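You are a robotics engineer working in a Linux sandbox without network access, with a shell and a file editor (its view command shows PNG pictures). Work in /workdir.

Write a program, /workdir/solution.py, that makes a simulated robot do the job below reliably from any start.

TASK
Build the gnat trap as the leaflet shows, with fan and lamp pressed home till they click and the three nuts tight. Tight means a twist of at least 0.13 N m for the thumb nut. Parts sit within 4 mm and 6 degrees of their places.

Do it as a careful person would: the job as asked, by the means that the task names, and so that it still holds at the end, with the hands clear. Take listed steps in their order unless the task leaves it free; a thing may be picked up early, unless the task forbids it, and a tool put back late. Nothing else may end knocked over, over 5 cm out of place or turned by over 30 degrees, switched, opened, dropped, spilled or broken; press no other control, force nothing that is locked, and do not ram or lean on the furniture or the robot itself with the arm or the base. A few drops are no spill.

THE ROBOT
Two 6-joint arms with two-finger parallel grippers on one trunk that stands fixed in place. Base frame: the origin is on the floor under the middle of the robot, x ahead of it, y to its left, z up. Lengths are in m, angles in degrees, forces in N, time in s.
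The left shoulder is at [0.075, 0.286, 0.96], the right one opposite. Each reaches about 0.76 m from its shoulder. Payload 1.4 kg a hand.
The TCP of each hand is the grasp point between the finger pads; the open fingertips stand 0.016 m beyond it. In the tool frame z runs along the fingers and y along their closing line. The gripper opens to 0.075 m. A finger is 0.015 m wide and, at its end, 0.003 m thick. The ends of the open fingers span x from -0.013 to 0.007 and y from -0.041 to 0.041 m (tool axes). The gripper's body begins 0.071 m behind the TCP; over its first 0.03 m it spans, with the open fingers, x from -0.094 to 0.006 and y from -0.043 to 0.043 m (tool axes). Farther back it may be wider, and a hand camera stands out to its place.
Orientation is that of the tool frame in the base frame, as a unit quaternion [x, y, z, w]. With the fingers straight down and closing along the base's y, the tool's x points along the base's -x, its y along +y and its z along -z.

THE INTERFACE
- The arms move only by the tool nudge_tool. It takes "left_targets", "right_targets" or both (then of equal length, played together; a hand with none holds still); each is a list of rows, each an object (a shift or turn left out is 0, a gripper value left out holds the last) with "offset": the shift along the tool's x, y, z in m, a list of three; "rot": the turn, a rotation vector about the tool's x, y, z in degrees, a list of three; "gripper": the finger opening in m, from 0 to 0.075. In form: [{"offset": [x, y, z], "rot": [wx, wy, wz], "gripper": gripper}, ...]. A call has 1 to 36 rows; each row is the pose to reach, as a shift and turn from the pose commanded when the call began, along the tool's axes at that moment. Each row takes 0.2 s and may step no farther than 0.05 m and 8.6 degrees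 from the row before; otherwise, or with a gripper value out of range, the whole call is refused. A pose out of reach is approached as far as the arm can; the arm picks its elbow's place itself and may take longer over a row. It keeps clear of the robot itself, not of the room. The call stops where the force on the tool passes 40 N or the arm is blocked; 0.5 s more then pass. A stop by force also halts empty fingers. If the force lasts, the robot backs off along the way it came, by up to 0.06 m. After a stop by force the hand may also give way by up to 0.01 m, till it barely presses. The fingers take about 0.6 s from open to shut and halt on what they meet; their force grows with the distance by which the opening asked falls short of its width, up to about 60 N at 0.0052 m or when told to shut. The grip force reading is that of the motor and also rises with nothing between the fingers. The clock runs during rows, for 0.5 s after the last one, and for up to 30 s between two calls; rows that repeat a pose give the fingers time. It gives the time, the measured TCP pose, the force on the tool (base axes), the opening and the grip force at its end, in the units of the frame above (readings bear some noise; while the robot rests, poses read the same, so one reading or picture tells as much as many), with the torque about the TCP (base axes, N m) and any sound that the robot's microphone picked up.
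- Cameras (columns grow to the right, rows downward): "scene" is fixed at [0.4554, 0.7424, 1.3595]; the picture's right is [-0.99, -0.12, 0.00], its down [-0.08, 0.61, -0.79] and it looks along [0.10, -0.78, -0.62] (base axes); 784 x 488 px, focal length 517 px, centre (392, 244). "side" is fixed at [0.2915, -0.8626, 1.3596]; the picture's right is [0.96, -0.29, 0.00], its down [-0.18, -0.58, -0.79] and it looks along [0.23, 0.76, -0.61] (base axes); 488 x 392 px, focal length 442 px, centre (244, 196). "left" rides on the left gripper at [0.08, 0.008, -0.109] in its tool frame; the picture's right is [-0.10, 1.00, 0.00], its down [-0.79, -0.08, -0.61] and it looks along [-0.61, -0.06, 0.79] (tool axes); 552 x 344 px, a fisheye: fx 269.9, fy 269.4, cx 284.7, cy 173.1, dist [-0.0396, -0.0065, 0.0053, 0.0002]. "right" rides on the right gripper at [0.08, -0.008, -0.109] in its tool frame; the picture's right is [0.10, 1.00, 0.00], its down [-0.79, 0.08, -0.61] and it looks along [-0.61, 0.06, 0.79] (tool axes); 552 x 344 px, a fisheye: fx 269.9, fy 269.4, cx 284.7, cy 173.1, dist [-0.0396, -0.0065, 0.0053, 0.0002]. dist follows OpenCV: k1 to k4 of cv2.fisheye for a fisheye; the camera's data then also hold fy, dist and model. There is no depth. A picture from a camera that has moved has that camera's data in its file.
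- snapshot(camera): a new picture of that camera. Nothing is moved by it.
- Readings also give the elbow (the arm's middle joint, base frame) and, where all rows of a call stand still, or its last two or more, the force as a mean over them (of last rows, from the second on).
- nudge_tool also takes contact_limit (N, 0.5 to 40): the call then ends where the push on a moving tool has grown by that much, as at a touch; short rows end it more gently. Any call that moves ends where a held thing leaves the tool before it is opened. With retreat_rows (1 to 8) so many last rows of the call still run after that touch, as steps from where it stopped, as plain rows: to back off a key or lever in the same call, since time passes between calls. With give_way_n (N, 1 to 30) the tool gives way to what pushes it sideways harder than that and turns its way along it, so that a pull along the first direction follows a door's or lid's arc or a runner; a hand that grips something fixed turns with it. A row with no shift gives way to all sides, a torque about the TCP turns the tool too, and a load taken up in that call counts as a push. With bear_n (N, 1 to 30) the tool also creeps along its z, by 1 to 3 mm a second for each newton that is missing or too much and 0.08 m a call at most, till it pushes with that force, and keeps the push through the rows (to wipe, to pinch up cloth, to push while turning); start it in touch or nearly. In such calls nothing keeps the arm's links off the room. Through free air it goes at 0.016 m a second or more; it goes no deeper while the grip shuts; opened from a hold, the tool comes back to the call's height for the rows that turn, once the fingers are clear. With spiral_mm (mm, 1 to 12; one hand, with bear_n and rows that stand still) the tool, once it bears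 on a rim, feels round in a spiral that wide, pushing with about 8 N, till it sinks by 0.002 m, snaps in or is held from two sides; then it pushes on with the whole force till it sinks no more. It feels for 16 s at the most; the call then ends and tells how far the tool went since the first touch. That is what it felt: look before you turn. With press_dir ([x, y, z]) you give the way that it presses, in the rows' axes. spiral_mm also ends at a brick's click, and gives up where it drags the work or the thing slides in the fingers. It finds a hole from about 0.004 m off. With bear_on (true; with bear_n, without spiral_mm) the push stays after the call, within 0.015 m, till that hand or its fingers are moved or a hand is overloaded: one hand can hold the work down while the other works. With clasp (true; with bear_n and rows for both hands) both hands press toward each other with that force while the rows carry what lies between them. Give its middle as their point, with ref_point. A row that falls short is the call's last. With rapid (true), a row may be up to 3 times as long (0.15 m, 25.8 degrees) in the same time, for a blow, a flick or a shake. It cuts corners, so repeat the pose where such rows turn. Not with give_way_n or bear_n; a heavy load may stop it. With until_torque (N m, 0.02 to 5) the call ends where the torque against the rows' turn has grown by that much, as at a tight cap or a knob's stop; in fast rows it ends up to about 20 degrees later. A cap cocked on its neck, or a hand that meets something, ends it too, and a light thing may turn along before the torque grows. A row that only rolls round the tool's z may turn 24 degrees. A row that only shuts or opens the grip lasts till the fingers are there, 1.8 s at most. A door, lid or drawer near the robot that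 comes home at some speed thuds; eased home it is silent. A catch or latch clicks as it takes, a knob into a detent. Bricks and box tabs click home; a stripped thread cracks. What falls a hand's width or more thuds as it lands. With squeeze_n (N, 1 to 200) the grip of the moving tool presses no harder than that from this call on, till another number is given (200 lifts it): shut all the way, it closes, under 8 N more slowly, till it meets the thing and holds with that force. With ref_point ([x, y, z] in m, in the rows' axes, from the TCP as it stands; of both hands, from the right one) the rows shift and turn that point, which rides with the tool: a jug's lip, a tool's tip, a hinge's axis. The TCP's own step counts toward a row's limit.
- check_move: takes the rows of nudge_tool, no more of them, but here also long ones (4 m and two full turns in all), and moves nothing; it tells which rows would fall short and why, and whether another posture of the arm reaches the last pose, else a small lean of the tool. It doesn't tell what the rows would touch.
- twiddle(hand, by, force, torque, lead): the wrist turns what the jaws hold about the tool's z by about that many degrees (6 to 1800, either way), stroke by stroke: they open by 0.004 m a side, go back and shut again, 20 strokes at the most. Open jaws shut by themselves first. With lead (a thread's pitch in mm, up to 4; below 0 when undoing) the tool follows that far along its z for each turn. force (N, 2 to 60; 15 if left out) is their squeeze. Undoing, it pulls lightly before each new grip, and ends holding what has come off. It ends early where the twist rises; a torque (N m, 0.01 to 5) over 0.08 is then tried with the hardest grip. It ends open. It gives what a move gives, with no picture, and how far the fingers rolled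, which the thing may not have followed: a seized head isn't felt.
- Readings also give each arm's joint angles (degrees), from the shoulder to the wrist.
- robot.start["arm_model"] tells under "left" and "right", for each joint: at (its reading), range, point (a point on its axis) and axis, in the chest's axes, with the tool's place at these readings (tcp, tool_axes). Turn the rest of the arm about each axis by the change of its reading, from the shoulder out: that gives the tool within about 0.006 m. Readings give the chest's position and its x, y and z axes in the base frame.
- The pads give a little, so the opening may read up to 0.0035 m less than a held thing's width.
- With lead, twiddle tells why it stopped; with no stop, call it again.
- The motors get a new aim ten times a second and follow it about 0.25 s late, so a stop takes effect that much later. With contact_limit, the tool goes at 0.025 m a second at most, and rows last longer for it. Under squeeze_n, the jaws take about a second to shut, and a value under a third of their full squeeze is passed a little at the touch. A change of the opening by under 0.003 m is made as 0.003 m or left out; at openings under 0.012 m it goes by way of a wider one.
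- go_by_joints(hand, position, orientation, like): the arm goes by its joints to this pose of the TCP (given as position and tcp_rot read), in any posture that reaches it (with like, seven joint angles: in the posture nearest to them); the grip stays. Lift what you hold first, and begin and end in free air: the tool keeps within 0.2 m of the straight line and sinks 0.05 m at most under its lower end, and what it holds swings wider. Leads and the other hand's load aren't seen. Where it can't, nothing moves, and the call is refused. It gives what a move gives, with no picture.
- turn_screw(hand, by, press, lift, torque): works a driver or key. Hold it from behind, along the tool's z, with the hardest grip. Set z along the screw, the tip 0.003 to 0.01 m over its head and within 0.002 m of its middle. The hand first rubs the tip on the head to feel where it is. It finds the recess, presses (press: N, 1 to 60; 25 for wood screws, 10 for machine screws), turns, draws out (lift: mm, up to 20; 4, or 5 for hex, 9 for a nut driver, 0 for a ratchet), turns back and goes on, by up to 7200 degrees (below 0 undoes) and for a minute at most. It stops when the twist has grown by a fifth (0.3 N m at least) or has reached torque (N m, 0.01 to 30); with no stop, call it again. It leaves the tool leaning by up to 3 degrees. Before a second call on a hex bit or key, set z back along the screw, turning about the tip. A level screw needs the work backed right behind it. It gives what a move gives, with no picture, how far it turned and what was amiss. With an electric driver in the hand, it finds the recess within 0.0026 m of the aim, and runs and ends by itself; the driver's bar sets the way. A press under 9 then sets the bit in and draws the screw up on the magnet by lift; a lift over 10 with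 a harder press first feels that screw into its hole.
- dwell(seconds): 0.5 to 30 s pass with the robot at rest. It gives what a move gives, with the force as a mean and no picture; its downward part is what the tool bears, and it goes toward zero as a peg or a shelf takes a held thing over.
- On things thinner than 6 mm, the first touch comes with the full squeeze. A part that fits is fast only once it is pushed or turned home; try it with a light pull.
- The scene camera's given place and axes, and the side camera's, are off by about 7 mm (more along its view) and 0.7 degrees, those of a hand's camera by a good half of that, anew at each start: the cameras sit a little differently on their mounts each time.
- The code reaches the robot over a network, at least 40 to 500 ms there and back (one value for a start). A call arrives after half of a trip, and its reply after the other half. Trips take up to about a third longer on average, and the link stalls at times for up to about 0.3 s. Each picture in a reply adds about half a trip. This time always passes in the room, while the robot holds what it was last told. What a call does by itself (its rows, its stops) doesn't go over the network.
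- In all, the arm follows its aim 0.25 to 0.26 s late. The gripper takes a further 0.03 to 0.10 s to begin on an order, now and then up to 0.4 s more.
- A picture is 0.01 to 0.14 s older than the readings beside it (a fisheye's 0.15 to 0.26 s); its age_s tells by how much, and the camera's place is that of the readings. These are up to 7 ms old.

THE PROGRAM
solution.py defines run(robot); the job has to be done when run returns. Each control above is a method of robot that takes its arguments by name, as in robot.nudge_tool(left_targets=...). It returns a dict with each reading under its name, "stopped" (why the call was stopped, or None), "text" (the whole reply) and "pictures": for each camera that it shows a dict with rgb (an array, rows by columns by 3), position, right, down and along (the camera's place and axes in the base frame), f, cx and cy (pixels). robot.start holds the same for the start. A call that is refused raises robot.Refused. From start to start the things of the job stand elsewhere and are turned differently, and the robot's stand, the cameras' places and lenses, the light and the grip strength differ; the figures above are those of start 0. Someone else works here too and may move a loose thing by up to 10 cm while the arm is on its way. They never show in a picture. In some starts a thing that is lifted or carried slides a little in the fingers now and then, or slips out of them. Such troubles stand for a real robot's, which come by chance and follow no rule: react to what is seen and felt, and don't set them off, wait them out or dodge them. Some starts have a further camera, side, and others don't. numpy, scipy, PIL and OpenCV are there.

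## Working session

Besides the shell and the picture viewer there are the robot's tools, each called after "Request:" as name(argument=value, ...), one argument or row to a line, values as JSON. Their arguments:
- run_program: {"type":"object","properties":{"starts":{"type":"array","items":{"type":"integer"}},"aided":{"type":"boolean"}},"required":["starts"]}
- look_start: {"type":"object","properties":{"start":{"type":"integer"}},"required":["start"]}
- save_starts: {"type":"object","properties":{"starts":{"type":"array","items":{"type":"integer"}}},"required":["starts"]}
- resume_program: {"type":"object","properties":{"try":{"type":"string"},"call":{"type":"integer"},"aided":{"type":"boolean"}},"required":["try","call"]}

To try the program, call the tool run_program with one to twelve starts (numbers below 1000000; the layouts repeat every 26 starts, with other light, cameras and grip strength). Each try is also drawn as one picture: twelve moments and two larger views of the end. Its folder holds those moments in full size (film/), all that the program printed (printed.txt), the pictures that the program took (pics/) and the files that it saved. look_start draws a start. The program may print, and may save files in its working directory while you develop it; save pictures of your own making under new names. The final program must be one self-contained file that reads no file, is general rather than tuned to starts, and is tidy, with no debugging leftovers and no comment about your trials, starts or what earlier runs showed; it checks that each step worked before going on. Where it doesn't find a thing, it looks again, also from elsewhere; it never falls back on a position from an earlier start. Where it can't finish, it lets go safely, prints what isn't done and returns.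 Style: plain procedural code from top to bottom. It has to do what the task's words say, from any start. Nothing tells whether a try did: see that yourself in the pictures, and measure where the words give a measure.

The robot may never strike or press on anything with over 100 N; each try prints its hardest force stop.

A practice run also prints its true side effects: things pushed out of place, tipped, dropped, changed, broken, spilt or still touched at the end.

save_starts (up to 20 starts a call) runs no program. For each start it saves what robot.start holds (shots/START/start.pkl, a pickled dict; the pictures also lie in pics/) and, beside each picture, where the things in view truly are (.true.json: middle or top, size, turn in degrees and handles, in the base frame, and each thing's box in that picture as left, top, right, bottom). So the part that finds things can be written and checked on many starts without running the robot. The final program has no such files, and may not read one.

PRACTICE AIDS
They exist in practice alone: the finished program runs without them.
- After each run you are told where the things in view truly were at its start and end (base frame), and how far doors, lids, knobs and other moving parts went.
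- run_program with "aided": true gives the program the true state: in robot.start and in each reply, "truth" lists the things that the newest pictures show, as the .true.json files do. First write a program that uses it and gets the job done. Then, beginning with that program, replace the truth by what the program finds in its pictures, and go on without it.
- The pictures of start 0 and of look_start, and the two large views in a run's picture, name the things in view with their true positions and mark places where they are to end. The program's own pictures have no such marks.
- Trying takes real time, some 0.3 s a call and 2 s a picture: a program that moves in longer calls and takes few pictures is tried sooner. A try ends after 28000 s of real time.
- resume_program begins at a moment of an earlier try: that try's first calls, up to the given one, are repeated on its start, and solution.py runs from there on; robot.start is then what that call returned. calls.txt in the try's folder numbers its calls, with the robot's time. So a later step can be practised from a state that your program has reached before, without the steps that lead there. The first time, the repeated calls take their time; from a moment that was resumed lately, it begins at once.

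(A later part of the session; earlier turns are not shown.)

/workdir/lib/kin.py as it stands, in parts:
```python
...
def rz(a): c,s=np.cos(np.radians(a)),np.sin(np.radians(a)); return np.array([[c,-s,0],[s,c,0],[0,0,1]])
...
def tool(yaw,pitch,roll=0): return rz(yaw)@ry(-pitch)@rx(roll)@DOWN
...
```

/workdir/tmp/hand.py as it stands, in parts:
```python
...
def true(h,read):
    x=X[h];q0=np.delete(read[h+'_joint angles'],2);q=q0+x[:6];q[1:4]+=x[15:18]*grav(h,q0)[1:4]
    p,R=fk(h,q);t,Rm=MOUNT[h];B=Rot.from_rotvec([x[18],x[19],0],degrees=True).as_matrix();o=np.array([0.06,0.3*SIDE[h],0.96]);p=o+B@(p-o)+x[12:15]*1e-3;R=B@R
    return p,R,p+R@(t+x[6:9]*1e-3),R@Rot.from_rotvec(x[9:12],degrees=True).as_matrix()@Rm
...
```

View /workdir/start0/pics/000_scene.png

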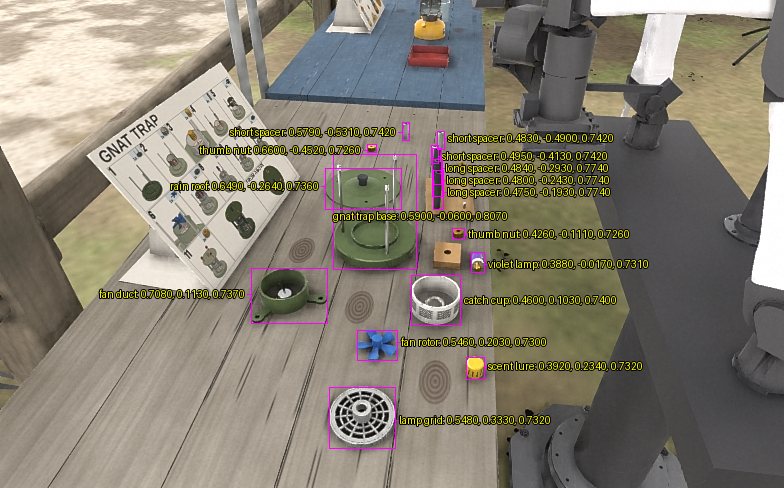

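View /workdir/tmp/sheet0.png

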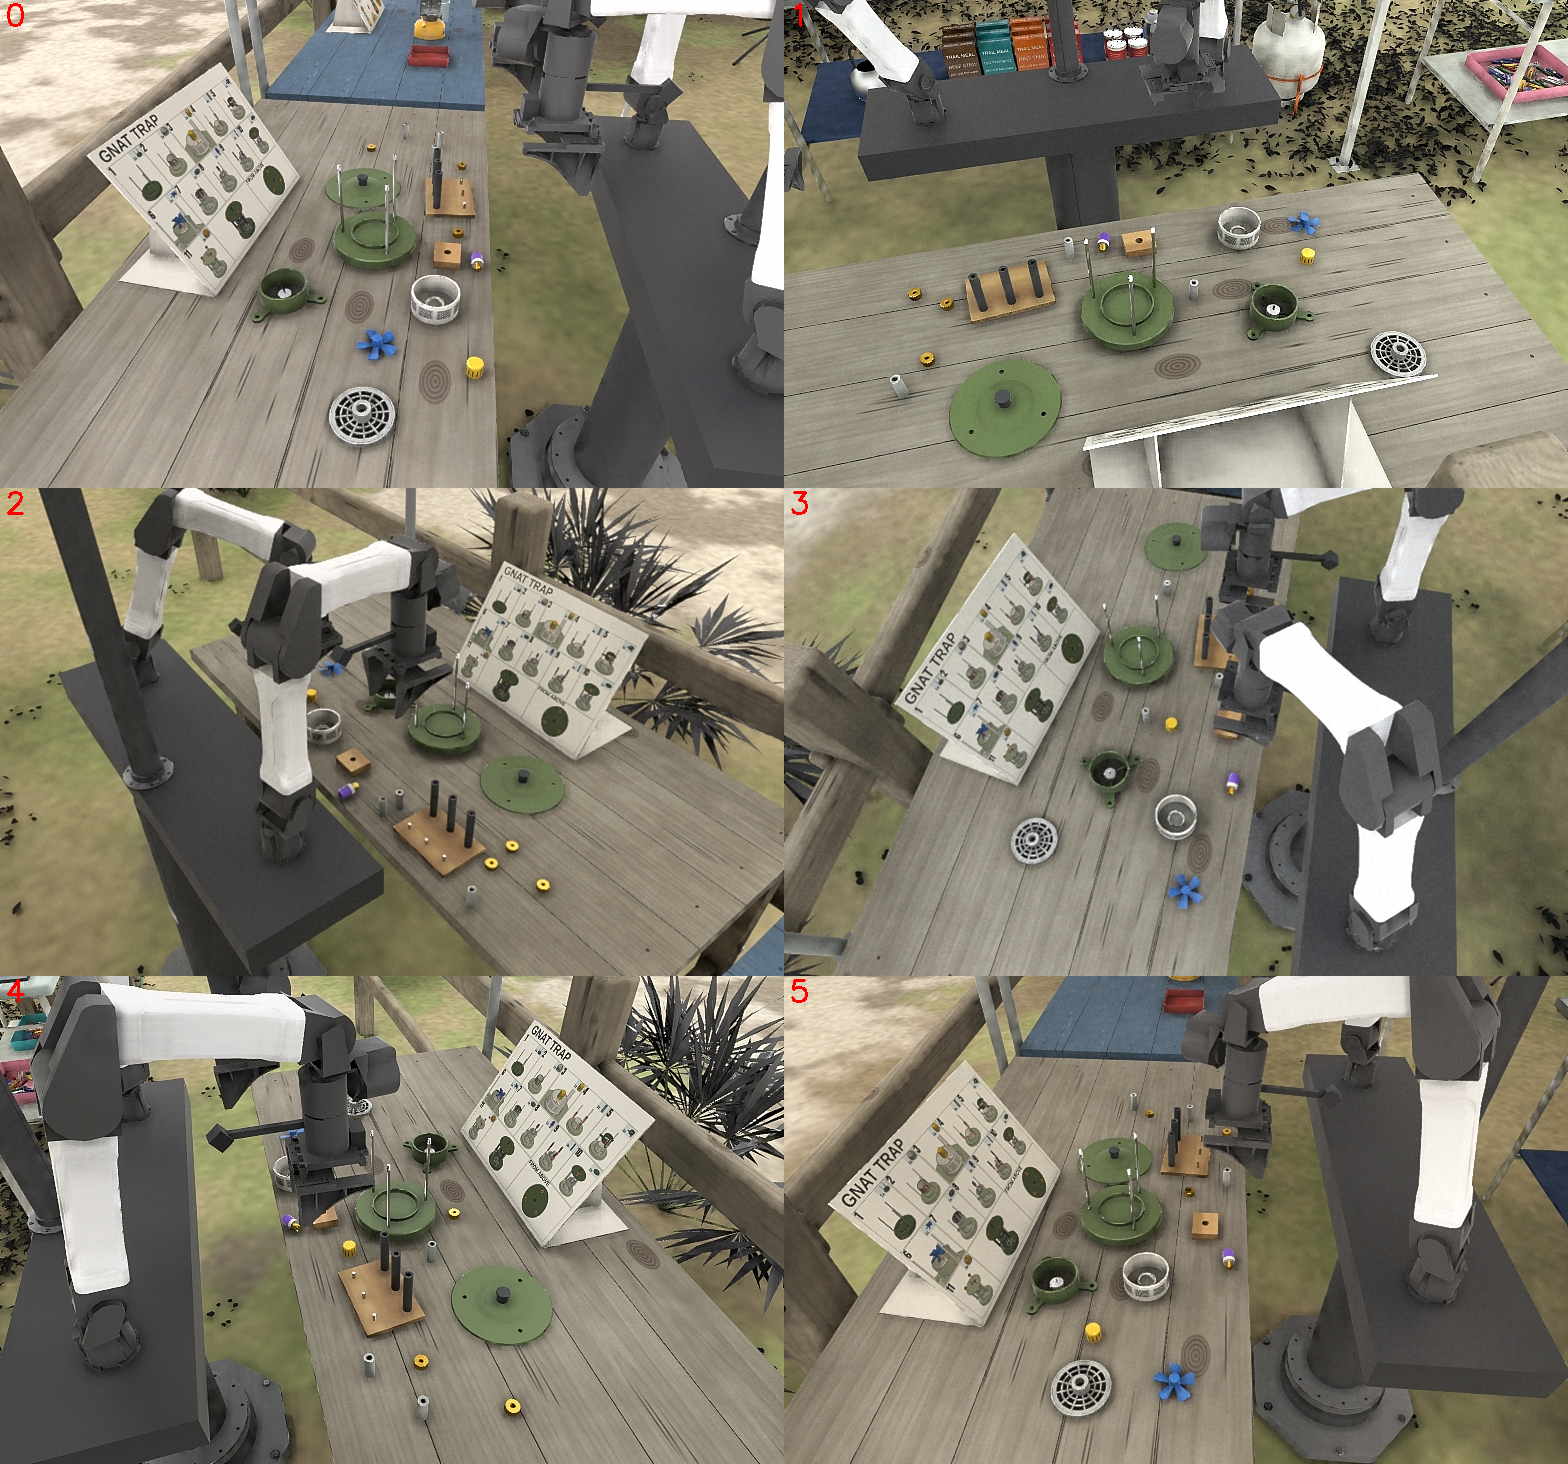

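```bash
cd /workdir; cat tmp/hand.py; cat tmp/mont.py; ls runs/008_start12/pics/*.png | wc -l; python3 - <<'E'
import pickle
L=pickle.load(open('runs/008_start12/log.pkl','rb'))
for i,e in enumerate(L): print(i,e['tag'],e['h'],e['read']['left_finger_gap'],e['read']['right_finger_gap'])
for t in L[0]['truth']: print(t)
E
```

```text
from geo import *
src=open('tmp/ba2.py').read().split('def cams')[0].replace('from ba import *','');exec(src)
X={'left':np.array([-0.23,2.42,-1.38,2.32,-0.83,-3.52,-0.31,1.24,-5.21,-0.44,0.22,0.04,11.49,-1.47,4.18,-0.07,0.22,0.8,0.24,-0.7]),
'right':np.array([0.64,0.96,0.12,0.73,0.58,-1.27,3.46,1.31,3.15,-0.09,0.32,-0.1,10.02,-0.69,1.91,0.01,0.12,0.43,0.05,-0.83])}
def true(h,read):
    x=X[h];q0=np.delete(read[h+'_joint angles'],2);q=q0+x[:6];q[1:4]+=x[15:18]*grav(h,q0)[1:4]
    p,R=fk(h,q);t,Rm=MOUNT[h];B=Rot.from_rotvec([x[18],x[19],0],degrees=True).as_matrix();o=np.array([0.06,0.3*SIDE[h],0.96]);p=o+B@(p-o)+x[12:15]*1e-3;R=B@R
    return p,R,p+R@(t+x[6:9]*1e-3),R@Rot.from_rotvec(x[9:12],degrees=True).as_matrix()@Rm
L=pickle.load(open('runs/008_start12/log.pkl','rb'))
def view(i,ax,o,lo,hi,sc=3):
    e=L[i];p,R,_,_=true('left',e['read']);_,_,c,M=true('right',e['read'])
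    u,v=np.meshgrid(np.arange(lo[0],hi[0],1/sc),np.arange(lo[1],hi[1],1/sc));Q=np.zeros(u.shape+(3,));Q[...,ax[0]]=u;Q[...,ax[1]]=v;Q[...,3-sum(ax)]=o
    m=projv(e['pic'],(p+Q@R.T*1e-3-c)@M).astype(np.float32)
    im=cv2.remap(e['pic']['rgb'][:,:,::-1],m[...,0],m[...,1],cv2.INTER_CUBIC);im=(255*np.clip(im/160.,0,1)**0.7).astype(np.uint8)
    for a in range(-300,300,20):
        cv2.line(im,((a-lo[0])*sc,0),((a-lo[0])*sc,2000),(0,0,255) if a==0 else (255,120,0),1);cv2.putText(im,str(a),((a-lo[0])*sc+2,12),0,.4,(0,0,255))
        cv2.line(im,(0,(a-lo[1])*sc),(2000,(a-lo[1])*sc),(0,0,255) if a==0 else (255,120,0),1);cv2.putText(im,str(a),(0,(a-lo[1])*sc-2),0,.4,(0,0,255))
    print(i,'eye in tool',R.T@(c-p)*1e3)
    return im
mont([view(1,(0,2),-12,(-150,-240),(120,30)),view(7,(1,2),-20,(-100,-240),(100,30))],2,'tmp/a.png')
mont([view(12,(1,0),-75,(-90,-130),(90,110)),view(13,(1,0),-75,(-90,-130),(90,110)),view(4,(1,2),0,(-90,-210),(90,30))],3,'tmp/b.png')
import pickle,cv2,numpy as np,sys
def mont(ims,cols,out):
    H=max(i.shape[0] for i in ims);W=max(i.shape[1] for i in ims)
    ims=[cv2.copyMakeBorder(i,0,H-i.shape[0],0,W-i.shape[1],cv2.BORDER_CONSTANT) for i in ims]
    while len(ims)%cols: ims.append(ims[0]*0)
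    cv2.imwrite(out,np.vstack([np.hstack(ims[i:i+cols]) for i in range(0,len(ims),cols)]))
if __name__=='__main__':
    L=pickle.load(open(sys.argv[1]+'/log.pkl','rb'))
    idx=eval(sys.argv[2]); sc=float(sys.argv[3]) if len(sys.argv)>3 else 1; cols=int(sys.argv[4]) if len(sys.argv)>4 else 3
    crop=eval(sys.argv[5]) if len(sys.argv)>5 else None
    ims=[]
    for i in idx:
        if i>=len(L): break
        im=L[i]['pic']['rgb'][:,:,::-1].copy()
        if crop: im=im[crop[1]:crop[3],crop[0]:crop[2]]
        im=cv2.resize(im,None,fx=sc,fy=sc,interpolation=cv2.INTER_CUBIC)
        cv2.putText(im,f"{i} {L[i]['tag']}",(5,18),0,0.6,(0,0,255),2); ims.append(im)
    mont(ims,cols,'tmp/a.png')
27
0 open right 0.075 0.075
1 16 right 0.0163 0.075
2 16 left 0.0163 0.075
3 open right 0.075 0.075
4 16 right 0.0163 0.075
5 16 left 0.0163 0.075
6 open right 0.075 0.075
7 16 right 0.0159 0.075
8 16 left 0.0159 0.075
9 open right 0.0747 0.075
10 16 right 0.0159 0.075
11 16 left 0.0159 0.075
12 open right 0.075 0.075
13 16 right 0.0161 0.075
14 16 left 0.0161 0.075
15 open right 0.0747 0.075
16 16 right 0.016 0.075
17 16 left 0.016 0.075
18 0 right 0.0 0.075
19 0 left 0.0 0.075
20 rod right 0.0747 0.075
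21 rod right 0.0747 0.075
22 rod right 0.0747 0.075
{'name': 'gnat trap base', 'centre': [0.49, -0.06, 0.807], 'size': [0.164, 0.164, 0.175], 'yaw': -90.0, 'tilt': 0, 'foot_top_z': [0.72, 0.895]}
{'name': 'catch cup', 'centre': [0.412, 0.105, 0.74], 'size': [0.082, 0.082, 0.04], 'yaw': -154.0, 'tilt': 0, 'foot_top_z': [0.72, 0.76]}
{'name': 'scent lure', 'centre': [0.38, 0.272, 0.732], 'size': [0.025, 0.025, 0.024], 'yaw': -117.0, 'tilt': 0, 'foot_top_z': [0.72, 0.744]}
{'name': 'fan duct', 'centre': [0.553, 0.16, 0.737], 'size': [0.131, 0.117, 0.034], 'yaw': 96.0, 'tilt': 0, 'foot_top_z': [0.72, 0.754]}
{'name': 'lamp grid', 'centre': [0.55, 0.295, 0.732], 'size': [0.092, 0.09, 0.024], 'yaw': -90.0, 'tilt': 0, 'foot_top_z': [0.72, 0.744]}
{'name': 'rain roof', 'centre': [0.587, -0.303, 0.736], 'size': [0.176, 0.176, 0.033], 'yaw': -176.0, 'tilt': 0, 'foot_top_z': [0.72, 0.753]}
{'name': 'short spacer', 'centre': [0.646, -0.081, 0.742], 'size': [0.016, 0.016, 0.044], 'yaw': 80.0, 'tilt': 0, 'foot_top_z': [0.72, 0.764]}
{'name': 'long spacer', 'centre': [0.392, -0.195, 0.774], 'size': [0.016, 0.016, 0.088], 'yaw': -89.0, 'tilt': 0, 'foot_top_z': [0.73, 0.818]}
{'name': 'short spacer', 'centre': [0.276, -0.174, 0.742], 'size': [0.016, 0.016, 0.044], 'yaw': 44.0, 'tilt': 0, 'foot_top_z': [0.72, 0.764]}
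{'name': 'long spacer', 'centre': [0.393, -0.245, 0.774], 'size': [0.016, 0.016, 0.088], 'yaw': -89.0, 'tilt': 0, 'foot_top_z': [0.73, 0.818]}
{'name': 'short spacer', 'centre': [0.352, -0.201, 0.752], 'size': [0.016, 0.016, 0.044], 'yaw': -40.0, 'tilt': 0, 'foot_top_z': [0.73, 0.774]}
{'name': 'long spacer', 'centre': [0.394, -0.295, 0.774], 'size': [0.016, 0.016, 0.088], 'yaw': -89.0, 'tilt': 0, 'foot_top_z': [0.73, 0.818]}
{'name': 'fan rotor', 'centre': [0.478, 0.417, 0.73], 'size': [0.062, 0.064, 0.02], 'yaw': 57.0, 'tilt': 0, 'foot_top_z': [0.72, 0.74]}
{'name': 'violet lamp', 'centre': [0.354, -0.123, 0.731], 'size': [0.022, 0.022, 0.047], 'yaw': 146.0, 'tilt': 92, 'foot_top_z': [0.718, 0.744]}
{'name': 'thumb nut', 'centre': [0.511, -0.519, 0.726], 'size': [0.022, 0.022, 0.012], 'yaw': 28.0, 'tilt': 0, 'foot_top_z': [0.72, 0.732]}
{'name': 'thumb nut', 'centre': [0.447, -0.195, 0.726], 'size': [0.022, 0.022, 0.012], 'yaw': -67.0, 'tilt': 0, 'foot_top_z': [0.72, 0.732]}
```

```bash
cd /workdir; python3 tmp/hand.py | tail -5; python3 tmp/mont.py runs/008_start12 "[0,1,7,12,20,21]" 1.4 2
```

```text
1 eye in tool [ -40.21 -294.64 -121.9 ]
7 eye in tool [-334.19    6.97 -124.2 ]
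12 eye in tool [-187.87  -44.2   206.61]
13 eye in tool [-187.49  -44.57  206.83]
4 eye in tool [ 291.33 -119.27 -122.46]
```

View /workdir/tmp/a.png

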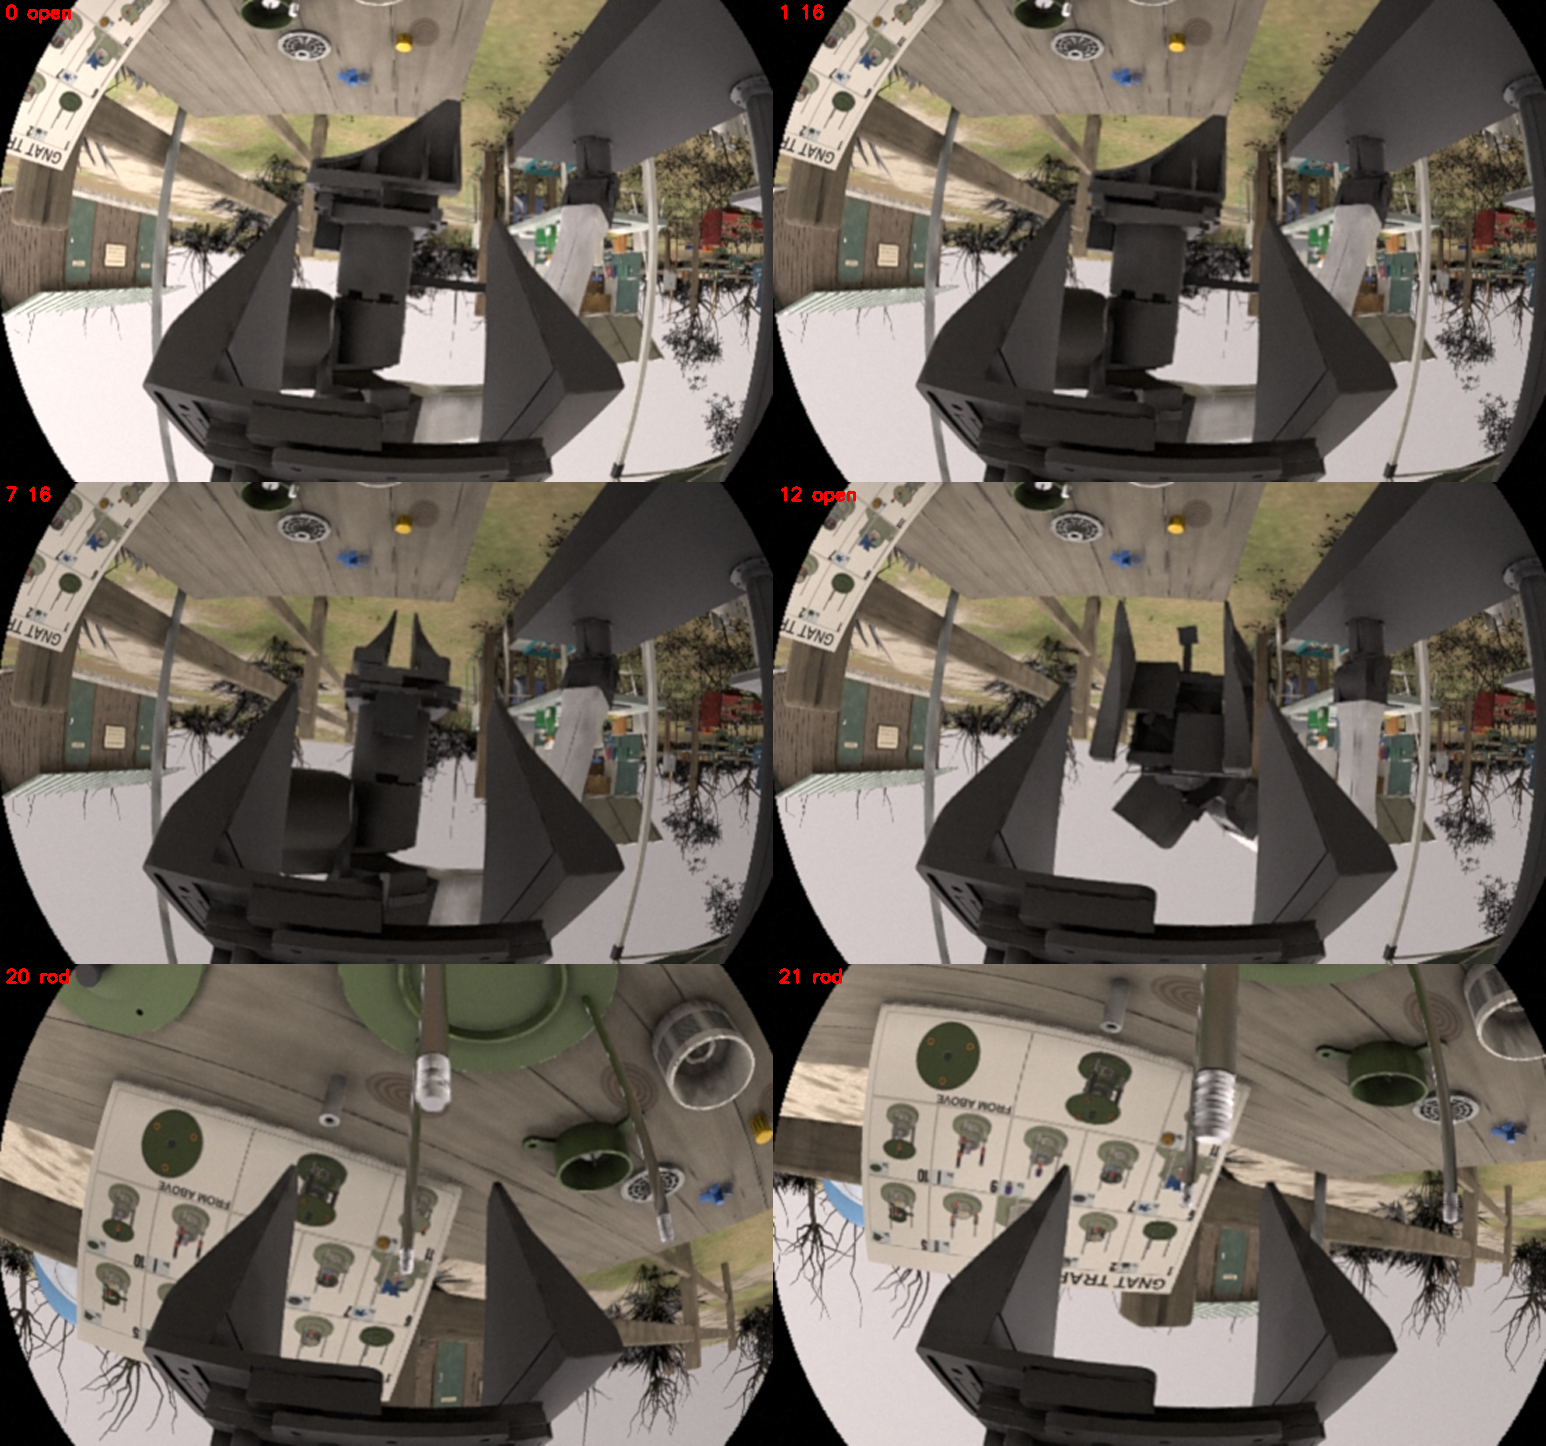

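View /workdir/tmp/b.png

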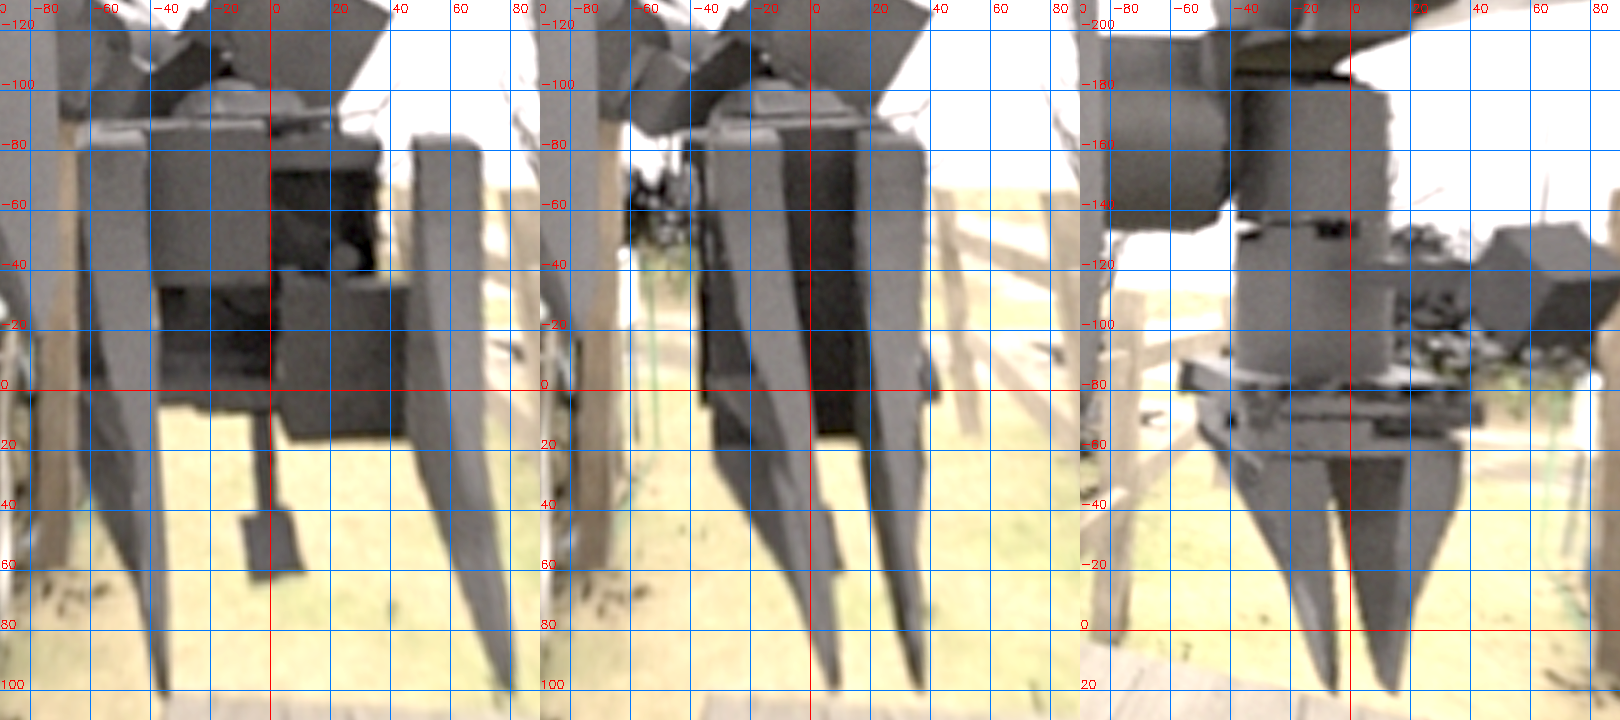

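```bash
mkdir -p /workdir/src; cd /workdir; cat > tmp/feas.py <<'E'
import sys;sys.path.insert(0,'lib')
from kin import *
from scipy.spatial import ConvexHull
def box(x0,x1,y0,y1,z0,z1): return [(x,y,z) for x in(x0,x1) for y in(y0,y1) for z in(z0,z1)]
def slab(rows): return [(x,y,z) for x0,t,z in rows for x in (x0,6.5) for y in (0,t)]
FING=[slab([(-4,2.5,16),(-21,5,0)]),slab([(-21,5,0),(-40,11,-20),(-55,17,-32)]),slab([(-55,17,-32),(-92,25,-44),(-92,25,-58)])]
BODY=[box(-92,6,-40,40,-58,-50),box(-94,6,-45,45,-82,-58),[(-44+31*np.cos(a),31*np.sin(a),z) for a in np.arange(8)*np.pi/4 for z in(-80,-195)],box(-15,80,-12,12,-125,-115),box(72,104,-22,22,-136,-104)]
def planes(v): return np.unique(ConvexHull(v).equations.round(6),axis=0)
FP=[planes(v) for v in FING];BP=[planes(v) for v in BODY]
def dist(P,gap,skip_tip=False):
    Q=P.copy();Q[:,1]=abs(Q[:,1])-gap/2
    d=[(Q@e[:,:3].T+e[:,3]).max(1).min() for e in FP]+[(P@e[:,:3].T+e[:,3]).max(1).min() for e in BP]
    return min(d)
def tube(c,r,z0,z1,st=3):
    n=max(8,int(2*np.pi*r/st));a=np.arange(n)*2*np.pi/n
    return np.array([(c[0]+r*np.cos(t),c[1]+r*np.sin(t),z) for t in a for z in np.linspace(z0,z1,max(2,int((z1-z0)/st)+1))])
RODS=[64*np.array([np.cos(a),np.sin(a)]) for a in np.radians([0,120,240])]
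rods=np.vstack([tube(c,3,22,175) for c in RODS])
def table(name,obst,grip,gap,tip,heads=range(-60,61,5),pitches=range(0,66,5)):
    print(name);print('     '+''.join('%4d'%h for h in heads))
    for p in pitches:
        row=[]
        for h in heads:
            R=tool(h,p);g=grip(h) if callable(grip) else np.array(grip)
            row.append(dist((obst-g)@R+tip,gap))
        print('%4d '%p+''.join('%4d'%np.floor(v) if v>-2 else '   .' for v in row))
if __name__=='__main__':
    table('cup wall left',rods,lambda h:rz(h)@[0,39.5,55],8,[1,0,11])
    table('lure',np.vstack([rods,tube((0,0),38,26,62)]),[0,0,44],30,[1,0,11])
    duct=np.vstack([tube((0,0),38,66,100),tube((0,0),41,66,100)])
    table('duct wall',rods,lambda h:rz(h)@[0,39.5,93],8,[1,0,11])
    table('rotor',np.vstack([rods,duct]),[0,0,94],21,[1,0,11])
    table('grid',rods,[0,0,115],31,[1,0,11])
    table('lamp',rods,[0,0,135],27,[1,0,11])
E
python3 tmp/feas.py
```

```text
cup wall left
      -60 -55 -50 -45 -40 -35 -30 -25 -20 -15 -10  -5   0   5  10  15  20  25  30  35  40  45  50  55  60
   0    .   .   .   .   .   .   .   .   .   .   .   .   .   .   2   7   2   .   .   .   .   .   .   .   .
   5    .   .   .   .   .   .   .   .   .   .   .   .   .   .   2   0   .   .   .   .   .   .   .   .   .
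  10    .   .   .   .   .   .   .   .   .   .   .   .   .   .  -2   .   .   .   .   .   .   .   .   .   .
  15    .   .   .   .   .   .   .   .   .   .   .   .   .   .   .   .   .   .   .   .   .   .   .   .   .
  20    .   .   .   .   .   .   .   .   .   .   .   .   .   .   .   .   .   .   .   .   .   .   .   .   .
  25    .   .   .   .   .   .   .   .   .   .   .   .   .   .   .   .   .   .   .   .   .   .   .   .   .
  30    .   .   .   .   .   .   .   .   .   .   .   .   .   .   .   .   .   .   .   .   .   .   .   .   .
  35    .   .   .  -2  -1   .   .   .   .   .   .   .   .   .   .   .   .   .   .   .   .   .   .   .   .
  40    .  -2  -2   .   .   .   .   .   .   .   .   .   .   .   .   .   .   .   .   .   .   .   .   .   .
  45    .   .   .   .   .   .   .   .   .   .   .   .   .   .   .   .   .   .   .   .   .   .   .   .   .
  50    .   .   .   .   .   .   .   .   .   .   .   .   .   .   .   .   .   .   .   .   .   .   1   .   .
  55    .   .   .   .   .   .   .   .   .   .   .   .   .   .   .   .   .   .   .   .   0   4   2   .   .
  60    .   .   .   .   .   .   .   .   .   .   .   .   .   .   .   .   .   .  -2   3   8   8   2   .   .
  65    .   .   .   .   .   .   .   .   .   .   .   .   .   .   .   .   .   2   7  10  12   8   2   .   .
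lure
      -60 -55 -50 -45 -40 -35 -30 -25 -20 -15 -10  -5   0   5  10  15  20  25  30  35  40  45  50  55  60
   0    .   .   .   .   .   .   .   .   .   .   .   .   .   .   .   .   .   .   .   .   .   .   .   .   .
   5    .   .   .   .   .   .   .   .   .   .   .   .   .   .   .   .   .   .   .   .   .   .   .   .   .
  10    .   .   .   .   .   .   .   .   .   .   .   .   .   .   .   .   .   .   .   .   .   .   .   .   .
  15    .   .   .   .   .   .   .   .   .   .   .   .   .   .   .   .   .   .   .   .   .   .   .   .   .
  20    .   .   .   .   .   .   .   .   .   .   .   .   .   .   .   .   .   .   .   .   .   .   .   .   .
  25    .   .   .   .   .   .   .   .   .  -2   1   2   2   2   1  -2   .   .   .   .   .   .   .   .   .
  30    .   .   .  -2  -2   .  -1  -1   .   .   1   4   5   4   1   .   .  -1  -1   .  -2  -2   .   .   .
  35    .   .   .   .   .  -1   .   .   .   .   1   3   3   3   1   .   .   .   .  -1   .   .   .   .   .
  40    .   .   .   .   .   .   .   .   .   .   1   2   2   2   1   .   .   .   .   .   .   .   .   .   .
  45    .   .   .   .   .   .   .   .   .   .   0   0   0   0   0   .   .   .   .   .   .   .   .   .   .
  50    .   .   .   .   .   .   .   .   .   .  -2  -2  -2  -2  -2   .   .   .   .   .   .   .   .   .   .
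  55    .   .   .   .   .   .   .   .   .   .   .   .   .   .   .   .   .   .   .   .   .   .   .   .   .
  60    .   .   .   .   .   .   .   .   .   .   .   .   .   .   .   .   .   .   .   .   .   .   .   .   .
  65    .   .   .   .   .   .   .   .   .   .   .   .   .   .   .   .   .   .   .   .   .   .   .   .   .
duct wall
      -60 -55 -50 -45 -40 -35 -30 -25 -20 -15 -10  -5   0   5  10  15  20  25  30  35  40  45  50  55  60
   0    .   .   .   .   .   .   .   .   .   .   .   .   .   .   2   8   2   .   .   .   .   .   .   .   .
   5    .   .   .   .   .   .   .   .   .   .   .   .   .   .   2   1   .   .   .   .   .   .   .   .   .
  10    .   .   .   .   .   .   .   .   .   .   .   .   .  -2  -1   .   .   .   .   .   .   .   .   .   .
  15    .   .   .   .   .   .   .   .   .   .   .   .   .   .   .   .   .   .   .   .   .   .   .   .   .
  20    .   .   .   .  -1  -2   .   .   .   .   .  -2   .   .   .   .   .   .   .   .   .   .   .   .   .
  25    .   .   .   .  -1  -1  -1   1   2  -1   .   .   .   .   .   .   .   .   .   .   .   .   .   .   .
  30    .   .   .   0   2   3   1  -1   .   .   .   .   .   .   .   .   .   .   .   .   .   .   .   .   .
  35    .   1   2   1  -1  -2   .   .   .   .   .   .   .   .   .   .   .   .   .   .   .   .   .   .   .
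  40   -2  -2   .   .   .   .   .   .   .   .   .   .   .   .   .   .   .   .   .   .   .   .   .  -2  -2
  45    .   .   .   .   .   .   .   .   .   .   .   .   .   .   .   .   .   .   .   .   .  -2   2   .   .
  50    .   .   .   .   .   .   .   .   .   .   .   .   .   .   .   .   .   .   .   .   0   5   2   .   .
  55    .   .   .   .   .   .   .   .   .   .   .   .   .   .   .   .   .   .  -2   2   7   8   2   .   .
  60    .   .   .   .   .   .   .   .   .   .   .   .   .   .   .   .   .  -2   3   8  11   8   2   .   .
  65    .   .   .   .   .   .   .   .   .   .   .   .   .   .   .   .  -1   4   7  10  12   8   2   .   .
rotor
      -60 -55 -50 -45 -40 -35 -30 -25 -20 -15 -10  -5   0   5  10  15  20  25  30  35  40  45  50  55  60
   0    7   4   1   .   .   .   .   .   .   .   .   .   .   .   .   .   .   .   .   .   .   .   1   4   7
   5    7   4   1   .   .   .   .   .   .   .   .   .   .   .   .   .   .   .   .   .   .   .   1   4   7
  10    7   4   1   .   .   .   .   .   .   .   .   .   .   .   .   .   .   .   .   .   .   .   1   4   7
  15    7   4   1   1  -2   .   .   .   .   .   .  -2  -2  -2   .   .   .   .   .   .  -2   1   1   4   7
  20    7   4   5   2   0  -2   .   .   .   .   .   1   5   1   .   .   .   .   .  -2   0   2   5   4   7
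  25    8   9   6   5   3   0   0   1   2  -1   1   4   7   4   1  -1   2   1   0   0   3   5   6   9   8
  30    7   7   7   6   5   3   1  -1   .   .   1   4   7   4   1   .   .  -1   1   3   5   6   7   7   7
  35    3   3   2   1   0  -2   .   .   .   .   1   4   7   4   1   .   .   .   .  -2   0   1   2   3   3
  40   -1  -2  -2   .   .   .   .   .   .   .   1   4   7   4   1   .   .   .   .   .   .   .  -2  -2  -1
  45    .   .   .   .   .   .   .   .   .   .   1   4   7   4   1   .   .   .   .   .   .   .   .   .   .
  50    .   .   .   .   .   .   .   .   .   .   1   4   7   4   1   .   .   .   .   .   .   .   .   .   .
  55    .   .   .   .   .   .   .   .   .   .   1   4   5   4   1   .   .   .   .   .   .   .   .   .   .
  60    .   .   .   .   .   .   .   .   .   .   1   4   4   4   1   .   .   .   .   .   .   .   .   .   .
  65    .   .   .   .   .   .   .   .   .   .   1   1   1   1   1   .   .   .   .   .   .   .   .   .   .
grid
      -60 -55 -50 -45 -40 -35 -30 -25 -20 -15 -10  -5   0   5  10  15  20  25  30  35  40  45  50  55  60
   0    9   8   5   1   .   .   .   .   .   .   1   1   1   1   1   .   .   .   .   .   .   1   5   8   9
   5   11   8   5   1   .   .   .   .   .   .   1   6   6   6   1   .   .   .   .   .   .   1   5   8  11
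  10   12   8   6   3   0   .   .   .   .  -2   1   6  12   6   1  -2   .   .   .   .   0   3   6   8  12
  15   12  11   8   6   3   0   1   3   4   5   5   7   8   7   5   5   4   3   1   0   3   6   8  11  12
  20   14  13  11   9   6   6   8  10  11  12   9   6   7   6   9  12  11  10   8   6   6   9  11  13  14
  25   17  16  14  12  11  13  15  14  11   7   4   4   7   4   4   7  11  14  15  13  11  12  14  16  17
  30   17  17  16  15  13  12   9   7   5   1   1   4   7   4   1   1   5   7   9  12  13  15  16  17  17
  35   10  10   9   8   7   5   3   1  -2   .   1   4   7   4   1   .  -2   1   3   5   7   8   9  10  10
  40    3   3   2   1   0  -2   .   .   .   .   1   4   7   4   1   .   .   .   .  -2   0   1   2   3   3
  45    .   .   .   .   .   .   .   .   .   .   1   4   7   4   1   .   .   .   .   .   .   .   .   .   .
  50    .   .   .   .   .   .   .   .   .   .   1   4   7   4   1   .   .   .   .   .   .   .   .   .   .
  55    .   .   .   .   .   .   .   .   .   .   1   4   8   4   1   .   .   .   .   .   .   .   .   .   .
  60    .   .   .   .   .   .   .   .   .  -2   1   5   9   5   1  -2   .   .   .   .   .   .   .   .   .
  65    .   .   .   .   .   .   .   .   .   0   3   7  11   7   3   0   .   .   .   .   .   .   .   .   .
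lamp
      -60 -55 -50 -45 -40 -35 -30 -25 -20 -15 -10  -5   0   5  10  15  20  25  30  35  40  45  50  55  60
   0   19  17  14  11   8   4   1   1   3   3   4   5  10   5   4   3   3   1   1   4   8  11  14  17  19
   5   21  19  16  13   9   5   5   7   9   9  10  10  11  10  10   9   9   7   5   5   9  13  16  19  21
  10   23  21  18  15  11   9  11  13  14  15  16  16  16  16  16  15  14  13  11   9  11  15  18  21  23
  15   24  22  19  16  13  13  16  18  20  18  17  15  14  15  17  18  20  18  16  13  13  16  19  22  24
  20   26  24  21  18  16  19  21  21  20  18  16  13  12  13  16  18  20  21  21  19  16  18  21  24  26
  25   27  25  23  20  20  24  23  21  19  15  12  10  12  10  12  15  19  21  23  24  20  20  23  25  27
  30   27  27  24  22  23  22  19  17  14  11   8   9  12   9   8  11  14  17  19  22  23  22  24  27  27
  35   21  21  20  19  18  16  14  12   9   6   6   9  12   9   6   6   9  12  14  16  18  19  20  21  21
  40   15  15  14  13  12  10   9   6   4   3   6   9  12   9   6   3   4   6   9  10  12  13  14  15  15
  45    9   9   8   7   6   5   3   1  -1   2   6   9  12   9   6   2  -1   1   3   5   6   7   8   9   9
  50    3   3   2   1   0  -1   .   .  -2   2   6   9  12   9   6   2  -2   .   .  -1   0   1   2   3   3
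  55    .   .   .   .   .   .   .   .  -2   2   6   9  12   9   6   2  -2   .   .   .   .   .   .   .   .
  60    .   .   .   .   .   .   .   .  -2   2   6   9  13   9   6   2  -2   .   .   .   .   .   .   .   .
  65    .   .   .   .   .   .   .   .  -2   2   6  10  13  10   6   2  -2   .   .   .   .   .   .   .   .
```

```bash
cd /workdir; python3 - <<'E'
import pickle,json,glob,numpy as np
for s in range(26):
    st=pickle.load(open(f'shots/{s}/start.pkl','rb'))
    T={}
    for f in glob.glob(f'shots/{s}/pics/*.true.json'):
        for t in json.load(open(f))['things']: T[(t['name'],tuple(t['centre']))]=t
    b=[t for t in T.values() if 'base' in t['name']][0]
    xs=[t['centre'][0] for t in T.values()];ys=[t['centre'][1] for t in T.values()]
    print(s,st['left_position'],st['right_position'],'base',b['centre'][:2],b['yaw'],len(T),'x',min(xs),max(xs),'y',min(ys),max(ys), st['left_tcp_rot'])
E
cat tmp/kfit.py | head -70
```

```text
0 [0.2659, 0.0656, 0.9893] [0.3021, -0.254, 0.9897] base [0.59, -0.06] -90.0 16 x 0.388 0.708 y -0.531 0.333 [0.002, 1.0, -0.002, 0.003]
1 [0.2908, 0.164, 0.9922] [0.3345, -0.5162, 0.9463] base [0.553, 0.017] -90.0 16 x 0.377 0.747 y -0.365 0.445 [0.002, 1.0, -0.002, -0.001]
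2 [0.2727, 0.0269, 0.9469] [0.3048, -0.2508, 1.0172] base [0.572, -0.115] 179.0 16 x 0.289 0.671 y -0.499 0.255 [0.002, 1.0, 0.0, 0.002]
3 [0.2735, 0.0065, 0.9471] [0.3067, -0.2494, 0.947] base [0.58, -0.214] -95.0 16 x 0.291 0.679 y -0.578 0.284 [0.002, 1.0, 0.0, 0.002]
4 [0.2641, 0.0713, 1.011] [0.3356, -0.2083, 0.9757] base [0.54, -0.01] -90.0 16 x 0.331 0.667 y -0.469 0.412 [0.002, 1.0, 0.002, 0.001]
5 [0.3118, 0.1196, 0.9462] [0.2576, -0.4659, 1.0144] base [0.567, 0.05] -88.0 16 x 0.348 0.642 y -0.366 0.429 [0.002, 1.0, -0.003, 0.0]
6 [0.2729, 0.0039, 0.9718] [0.257, -0.2991, 0.9891] base [0.522, -0.168] -169.0 16 x 0.271 0.63 y -0.604 0.227 [0.002, 1.0, 0.003, 0.0]
7 [0.2632, 0.0712, 0.9854] [0.3403, -0.2005, 0.946] base [0.492, -0.059] -90.0 16 x 0.298 0.644 y -0.484 0.364 [0.002, 1.0, -0.003, -0.001]
8 [0.3066, 0.3845, 0.9868] [0.3813, -0.3518, 0.946] base [0.5, -0.157] -88.0 16 x 0.305 0.65 y -0.615 0.277 [-0.003, 1.0, 0.005, 0.001]
9 [0.2694, 0.0431, 0.9677] [0.3862, -0.2988, 0.9461] base [0.531, -0.089] -97.0 16 x 0.312 0.591 y -0.428 0.406 [0.003, 1.0, -0.003, -0.001]
10 [0.2679, 0.0576, 0.9758] [0.3009, -0.5543, 0.9471] base [0.588, 0.008] 178.0 16 x 0.3 0.613 y -0.525 0.343 [0.002, 1.0, -0.002, 0.003]
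11 [0.2762, 0.4374, 0.9693] [0.2418, -0.4828, 0.9829] base [0.579, -0.06] -83.0 16 x 0.394 0.788 y -0.505 0.389 [-0.001, 1.0, 0.003, 0.0]
12 [0.3155, 0.1108, 0.9462] [0.2977, -0.151, 1.0022] base [0.49, -0.06] -90.0 16 x 0.276 0.646 y -0.519 0.417 [0.002, 1.0, -0.003, 0.002]
13 [0.2706, 0.0356, 0.9976] [0.3884, -0.2997, 0.9461] base [0.496, -0.105] -87.0 16 x 0.273 0.635 y -0.489 0.276 [0.002, 1.0, -0.003, -0.001]
14 [0.3624, 0.1595, 0.947] [0.2498, -0.476, 0.9722] base [0.637, -0.047] 105.0 16 x 0.36 0.742 y -0.373 0.3 [0.002, 1.0, -0.001, 0.003]
15 [0.3835, 0.4323, 0.947] [0.2914, -0.2668, 1.0249] base [0.484, -0.114] -88.0 16 x 0.32 0.638 y -0.499 0.318 [-0.002, 1.0, 0.004, 0.003]
16 [0.2689, 0.0479, 0.9463] [0.3269, -0.3146, 0.9458] base [0.57, -0.061] -91.0 16 x 0.396 0.76 y -0.514 0.332 [0.002, 1.0, -0.005, 0.0]
17 [0.3195, 0.1011, 0.946] [0.297, -0.5612, 0.9464] base [0.535, -0.008] -89.0 16 x 0.35 0.653 y -0.419 0.373 [0.001, 1.0, 0.0, 0.002]
18 [0.3154, 0.2366, 0.9463] [0.29, -0.4203, 0.9758] base [0.578, 0.095] -92.0 16 x 0.397 0.766 y -0.302 0.498 [0.002, 1.0, 0.002, -0.004]
19 [0.2705, 0.0441, 0.9462] [0.2879, -0.1672, 1.0166] base [0.49, -0.06] -90.0 16 x 0.27 0.576 y -0.523 0.394 [0.001, 1.0, -0.001, 0.003]
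20 [0.2735, 0.0043, 0.9462] [0.1857, -0.5263, 1.0102] base [0.543, -0.168] -90.0 16 x 0.322 0.658 y -0.626 0.232 [0.002, 1.0, 0.0, 0.001]
21 [0.2723, 0.0308, 0.9461] [0.3261, -0.285, 0.9699] base [0.497, -0.057] -93.0 16 x 0.309 0.591 y -0.511 0.376 [0.002, 1.0, 0.0, 0.002]
22 [0.3242, 0.0836, 0.9462] [0.2825, -0.178, 1.0001] base [0.502, -0.102] -94.0 16 x 0.287 0.659 y -0.497 0.302 [0.001, 1.0, 0.001, 0.002]
23 [0.3656, 0.4672, 0.9454] [0.2253, -0.499, 0.9809] base [0.567, -0.052] -90.0 16 x 0.321 0.684 y -0.483 0.367 [-0.002, 1.0, 0.005, 0.002]
24 [0.2704, 0.0419, 0.9462] [0.3845, -0.2657, 0.9464] base [0.502, -0.101] -89.0 16 x 0.31 0.585 y -0.491 0.349 [0.002, 1.0, 0.0, 0.002]
25 [0.2725, 0.0274, 0.9469] [0.2713, -0.5779, 0.9478] base [0.557, -0.021] 96.0 16 x 0.336 0.765 y -0.456 0.381 [0.002, 1.0, 0.0, 0.002]
from geo import *
from scipy.optimize import least_squares
src=open('tmp/ba2.py').read().split('def cams')[0].replace('from ba import *','');exec(src)
P,Ms,O,G2=pickle.load(open('tmp/g2.pkl','rb'))
for h in SIDE:
  idx=[i for i,e in enumerate(L) if e['h']==h and i not in(22,27,28,30,31,32,33,34,40,41,42)]
  for name,on in (('off+base',range(15)),('+flex',list(range(15))+[15,16,17]),('+tilt',range(20)),('+len',range(23))):
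    on=list(on)
    def f(y,show=False):
        x=np.zeros(23);x[on]=y;out=[]
        for i in idx:
            e=L[i];q=e['q']+x[:6];q[1:4]+=x[15:18]*e['g'][1:4]
            p,R,pts=fk(h,q,True);t,Rm=MOUNT[h]
            for k in range(3): d=pts[k+1]-pts[k];p=p+d/np.linalg.norm(d)*x[20+k]*1e-3
            B=Rot.from_rotvec([x[18],x[19],0],degrees=True).as_matrix();o=np.array([0.06,0.3*SIDE[h],0.96]);p=o+B@(p-o);R=B@R
            c=p+R@(t+x[6:9]*1e-3)+x[12:15]*1e-3;M=R@Rot.from_rotvec(x[9:12],degrees=True).as_matrix()@Rm
            out.append(np.r_[(P[i]+Ms[i][:,2]*.135-c-M[:,2]*.135)*1e3,Rot.from_matrix(Ms[i]@M.T).as_rotvec(degrees=True)*4])
        if show: return np.array(out)
        return np.r_[np.ravel(out),(x/np.r_[[2]*6,[3]*3,[.4]*3,[10]*3,[1]*3,1,1,2,2,2])*0.7]
    y=least_squares(f,np.zeros(len(on)),loss='soft_l1').x;r=f(y,True)
    print(h,name,y,'\n     rms mm',r[:,:3].std(0),'deg',r[:,3:].std(0)/4)
```

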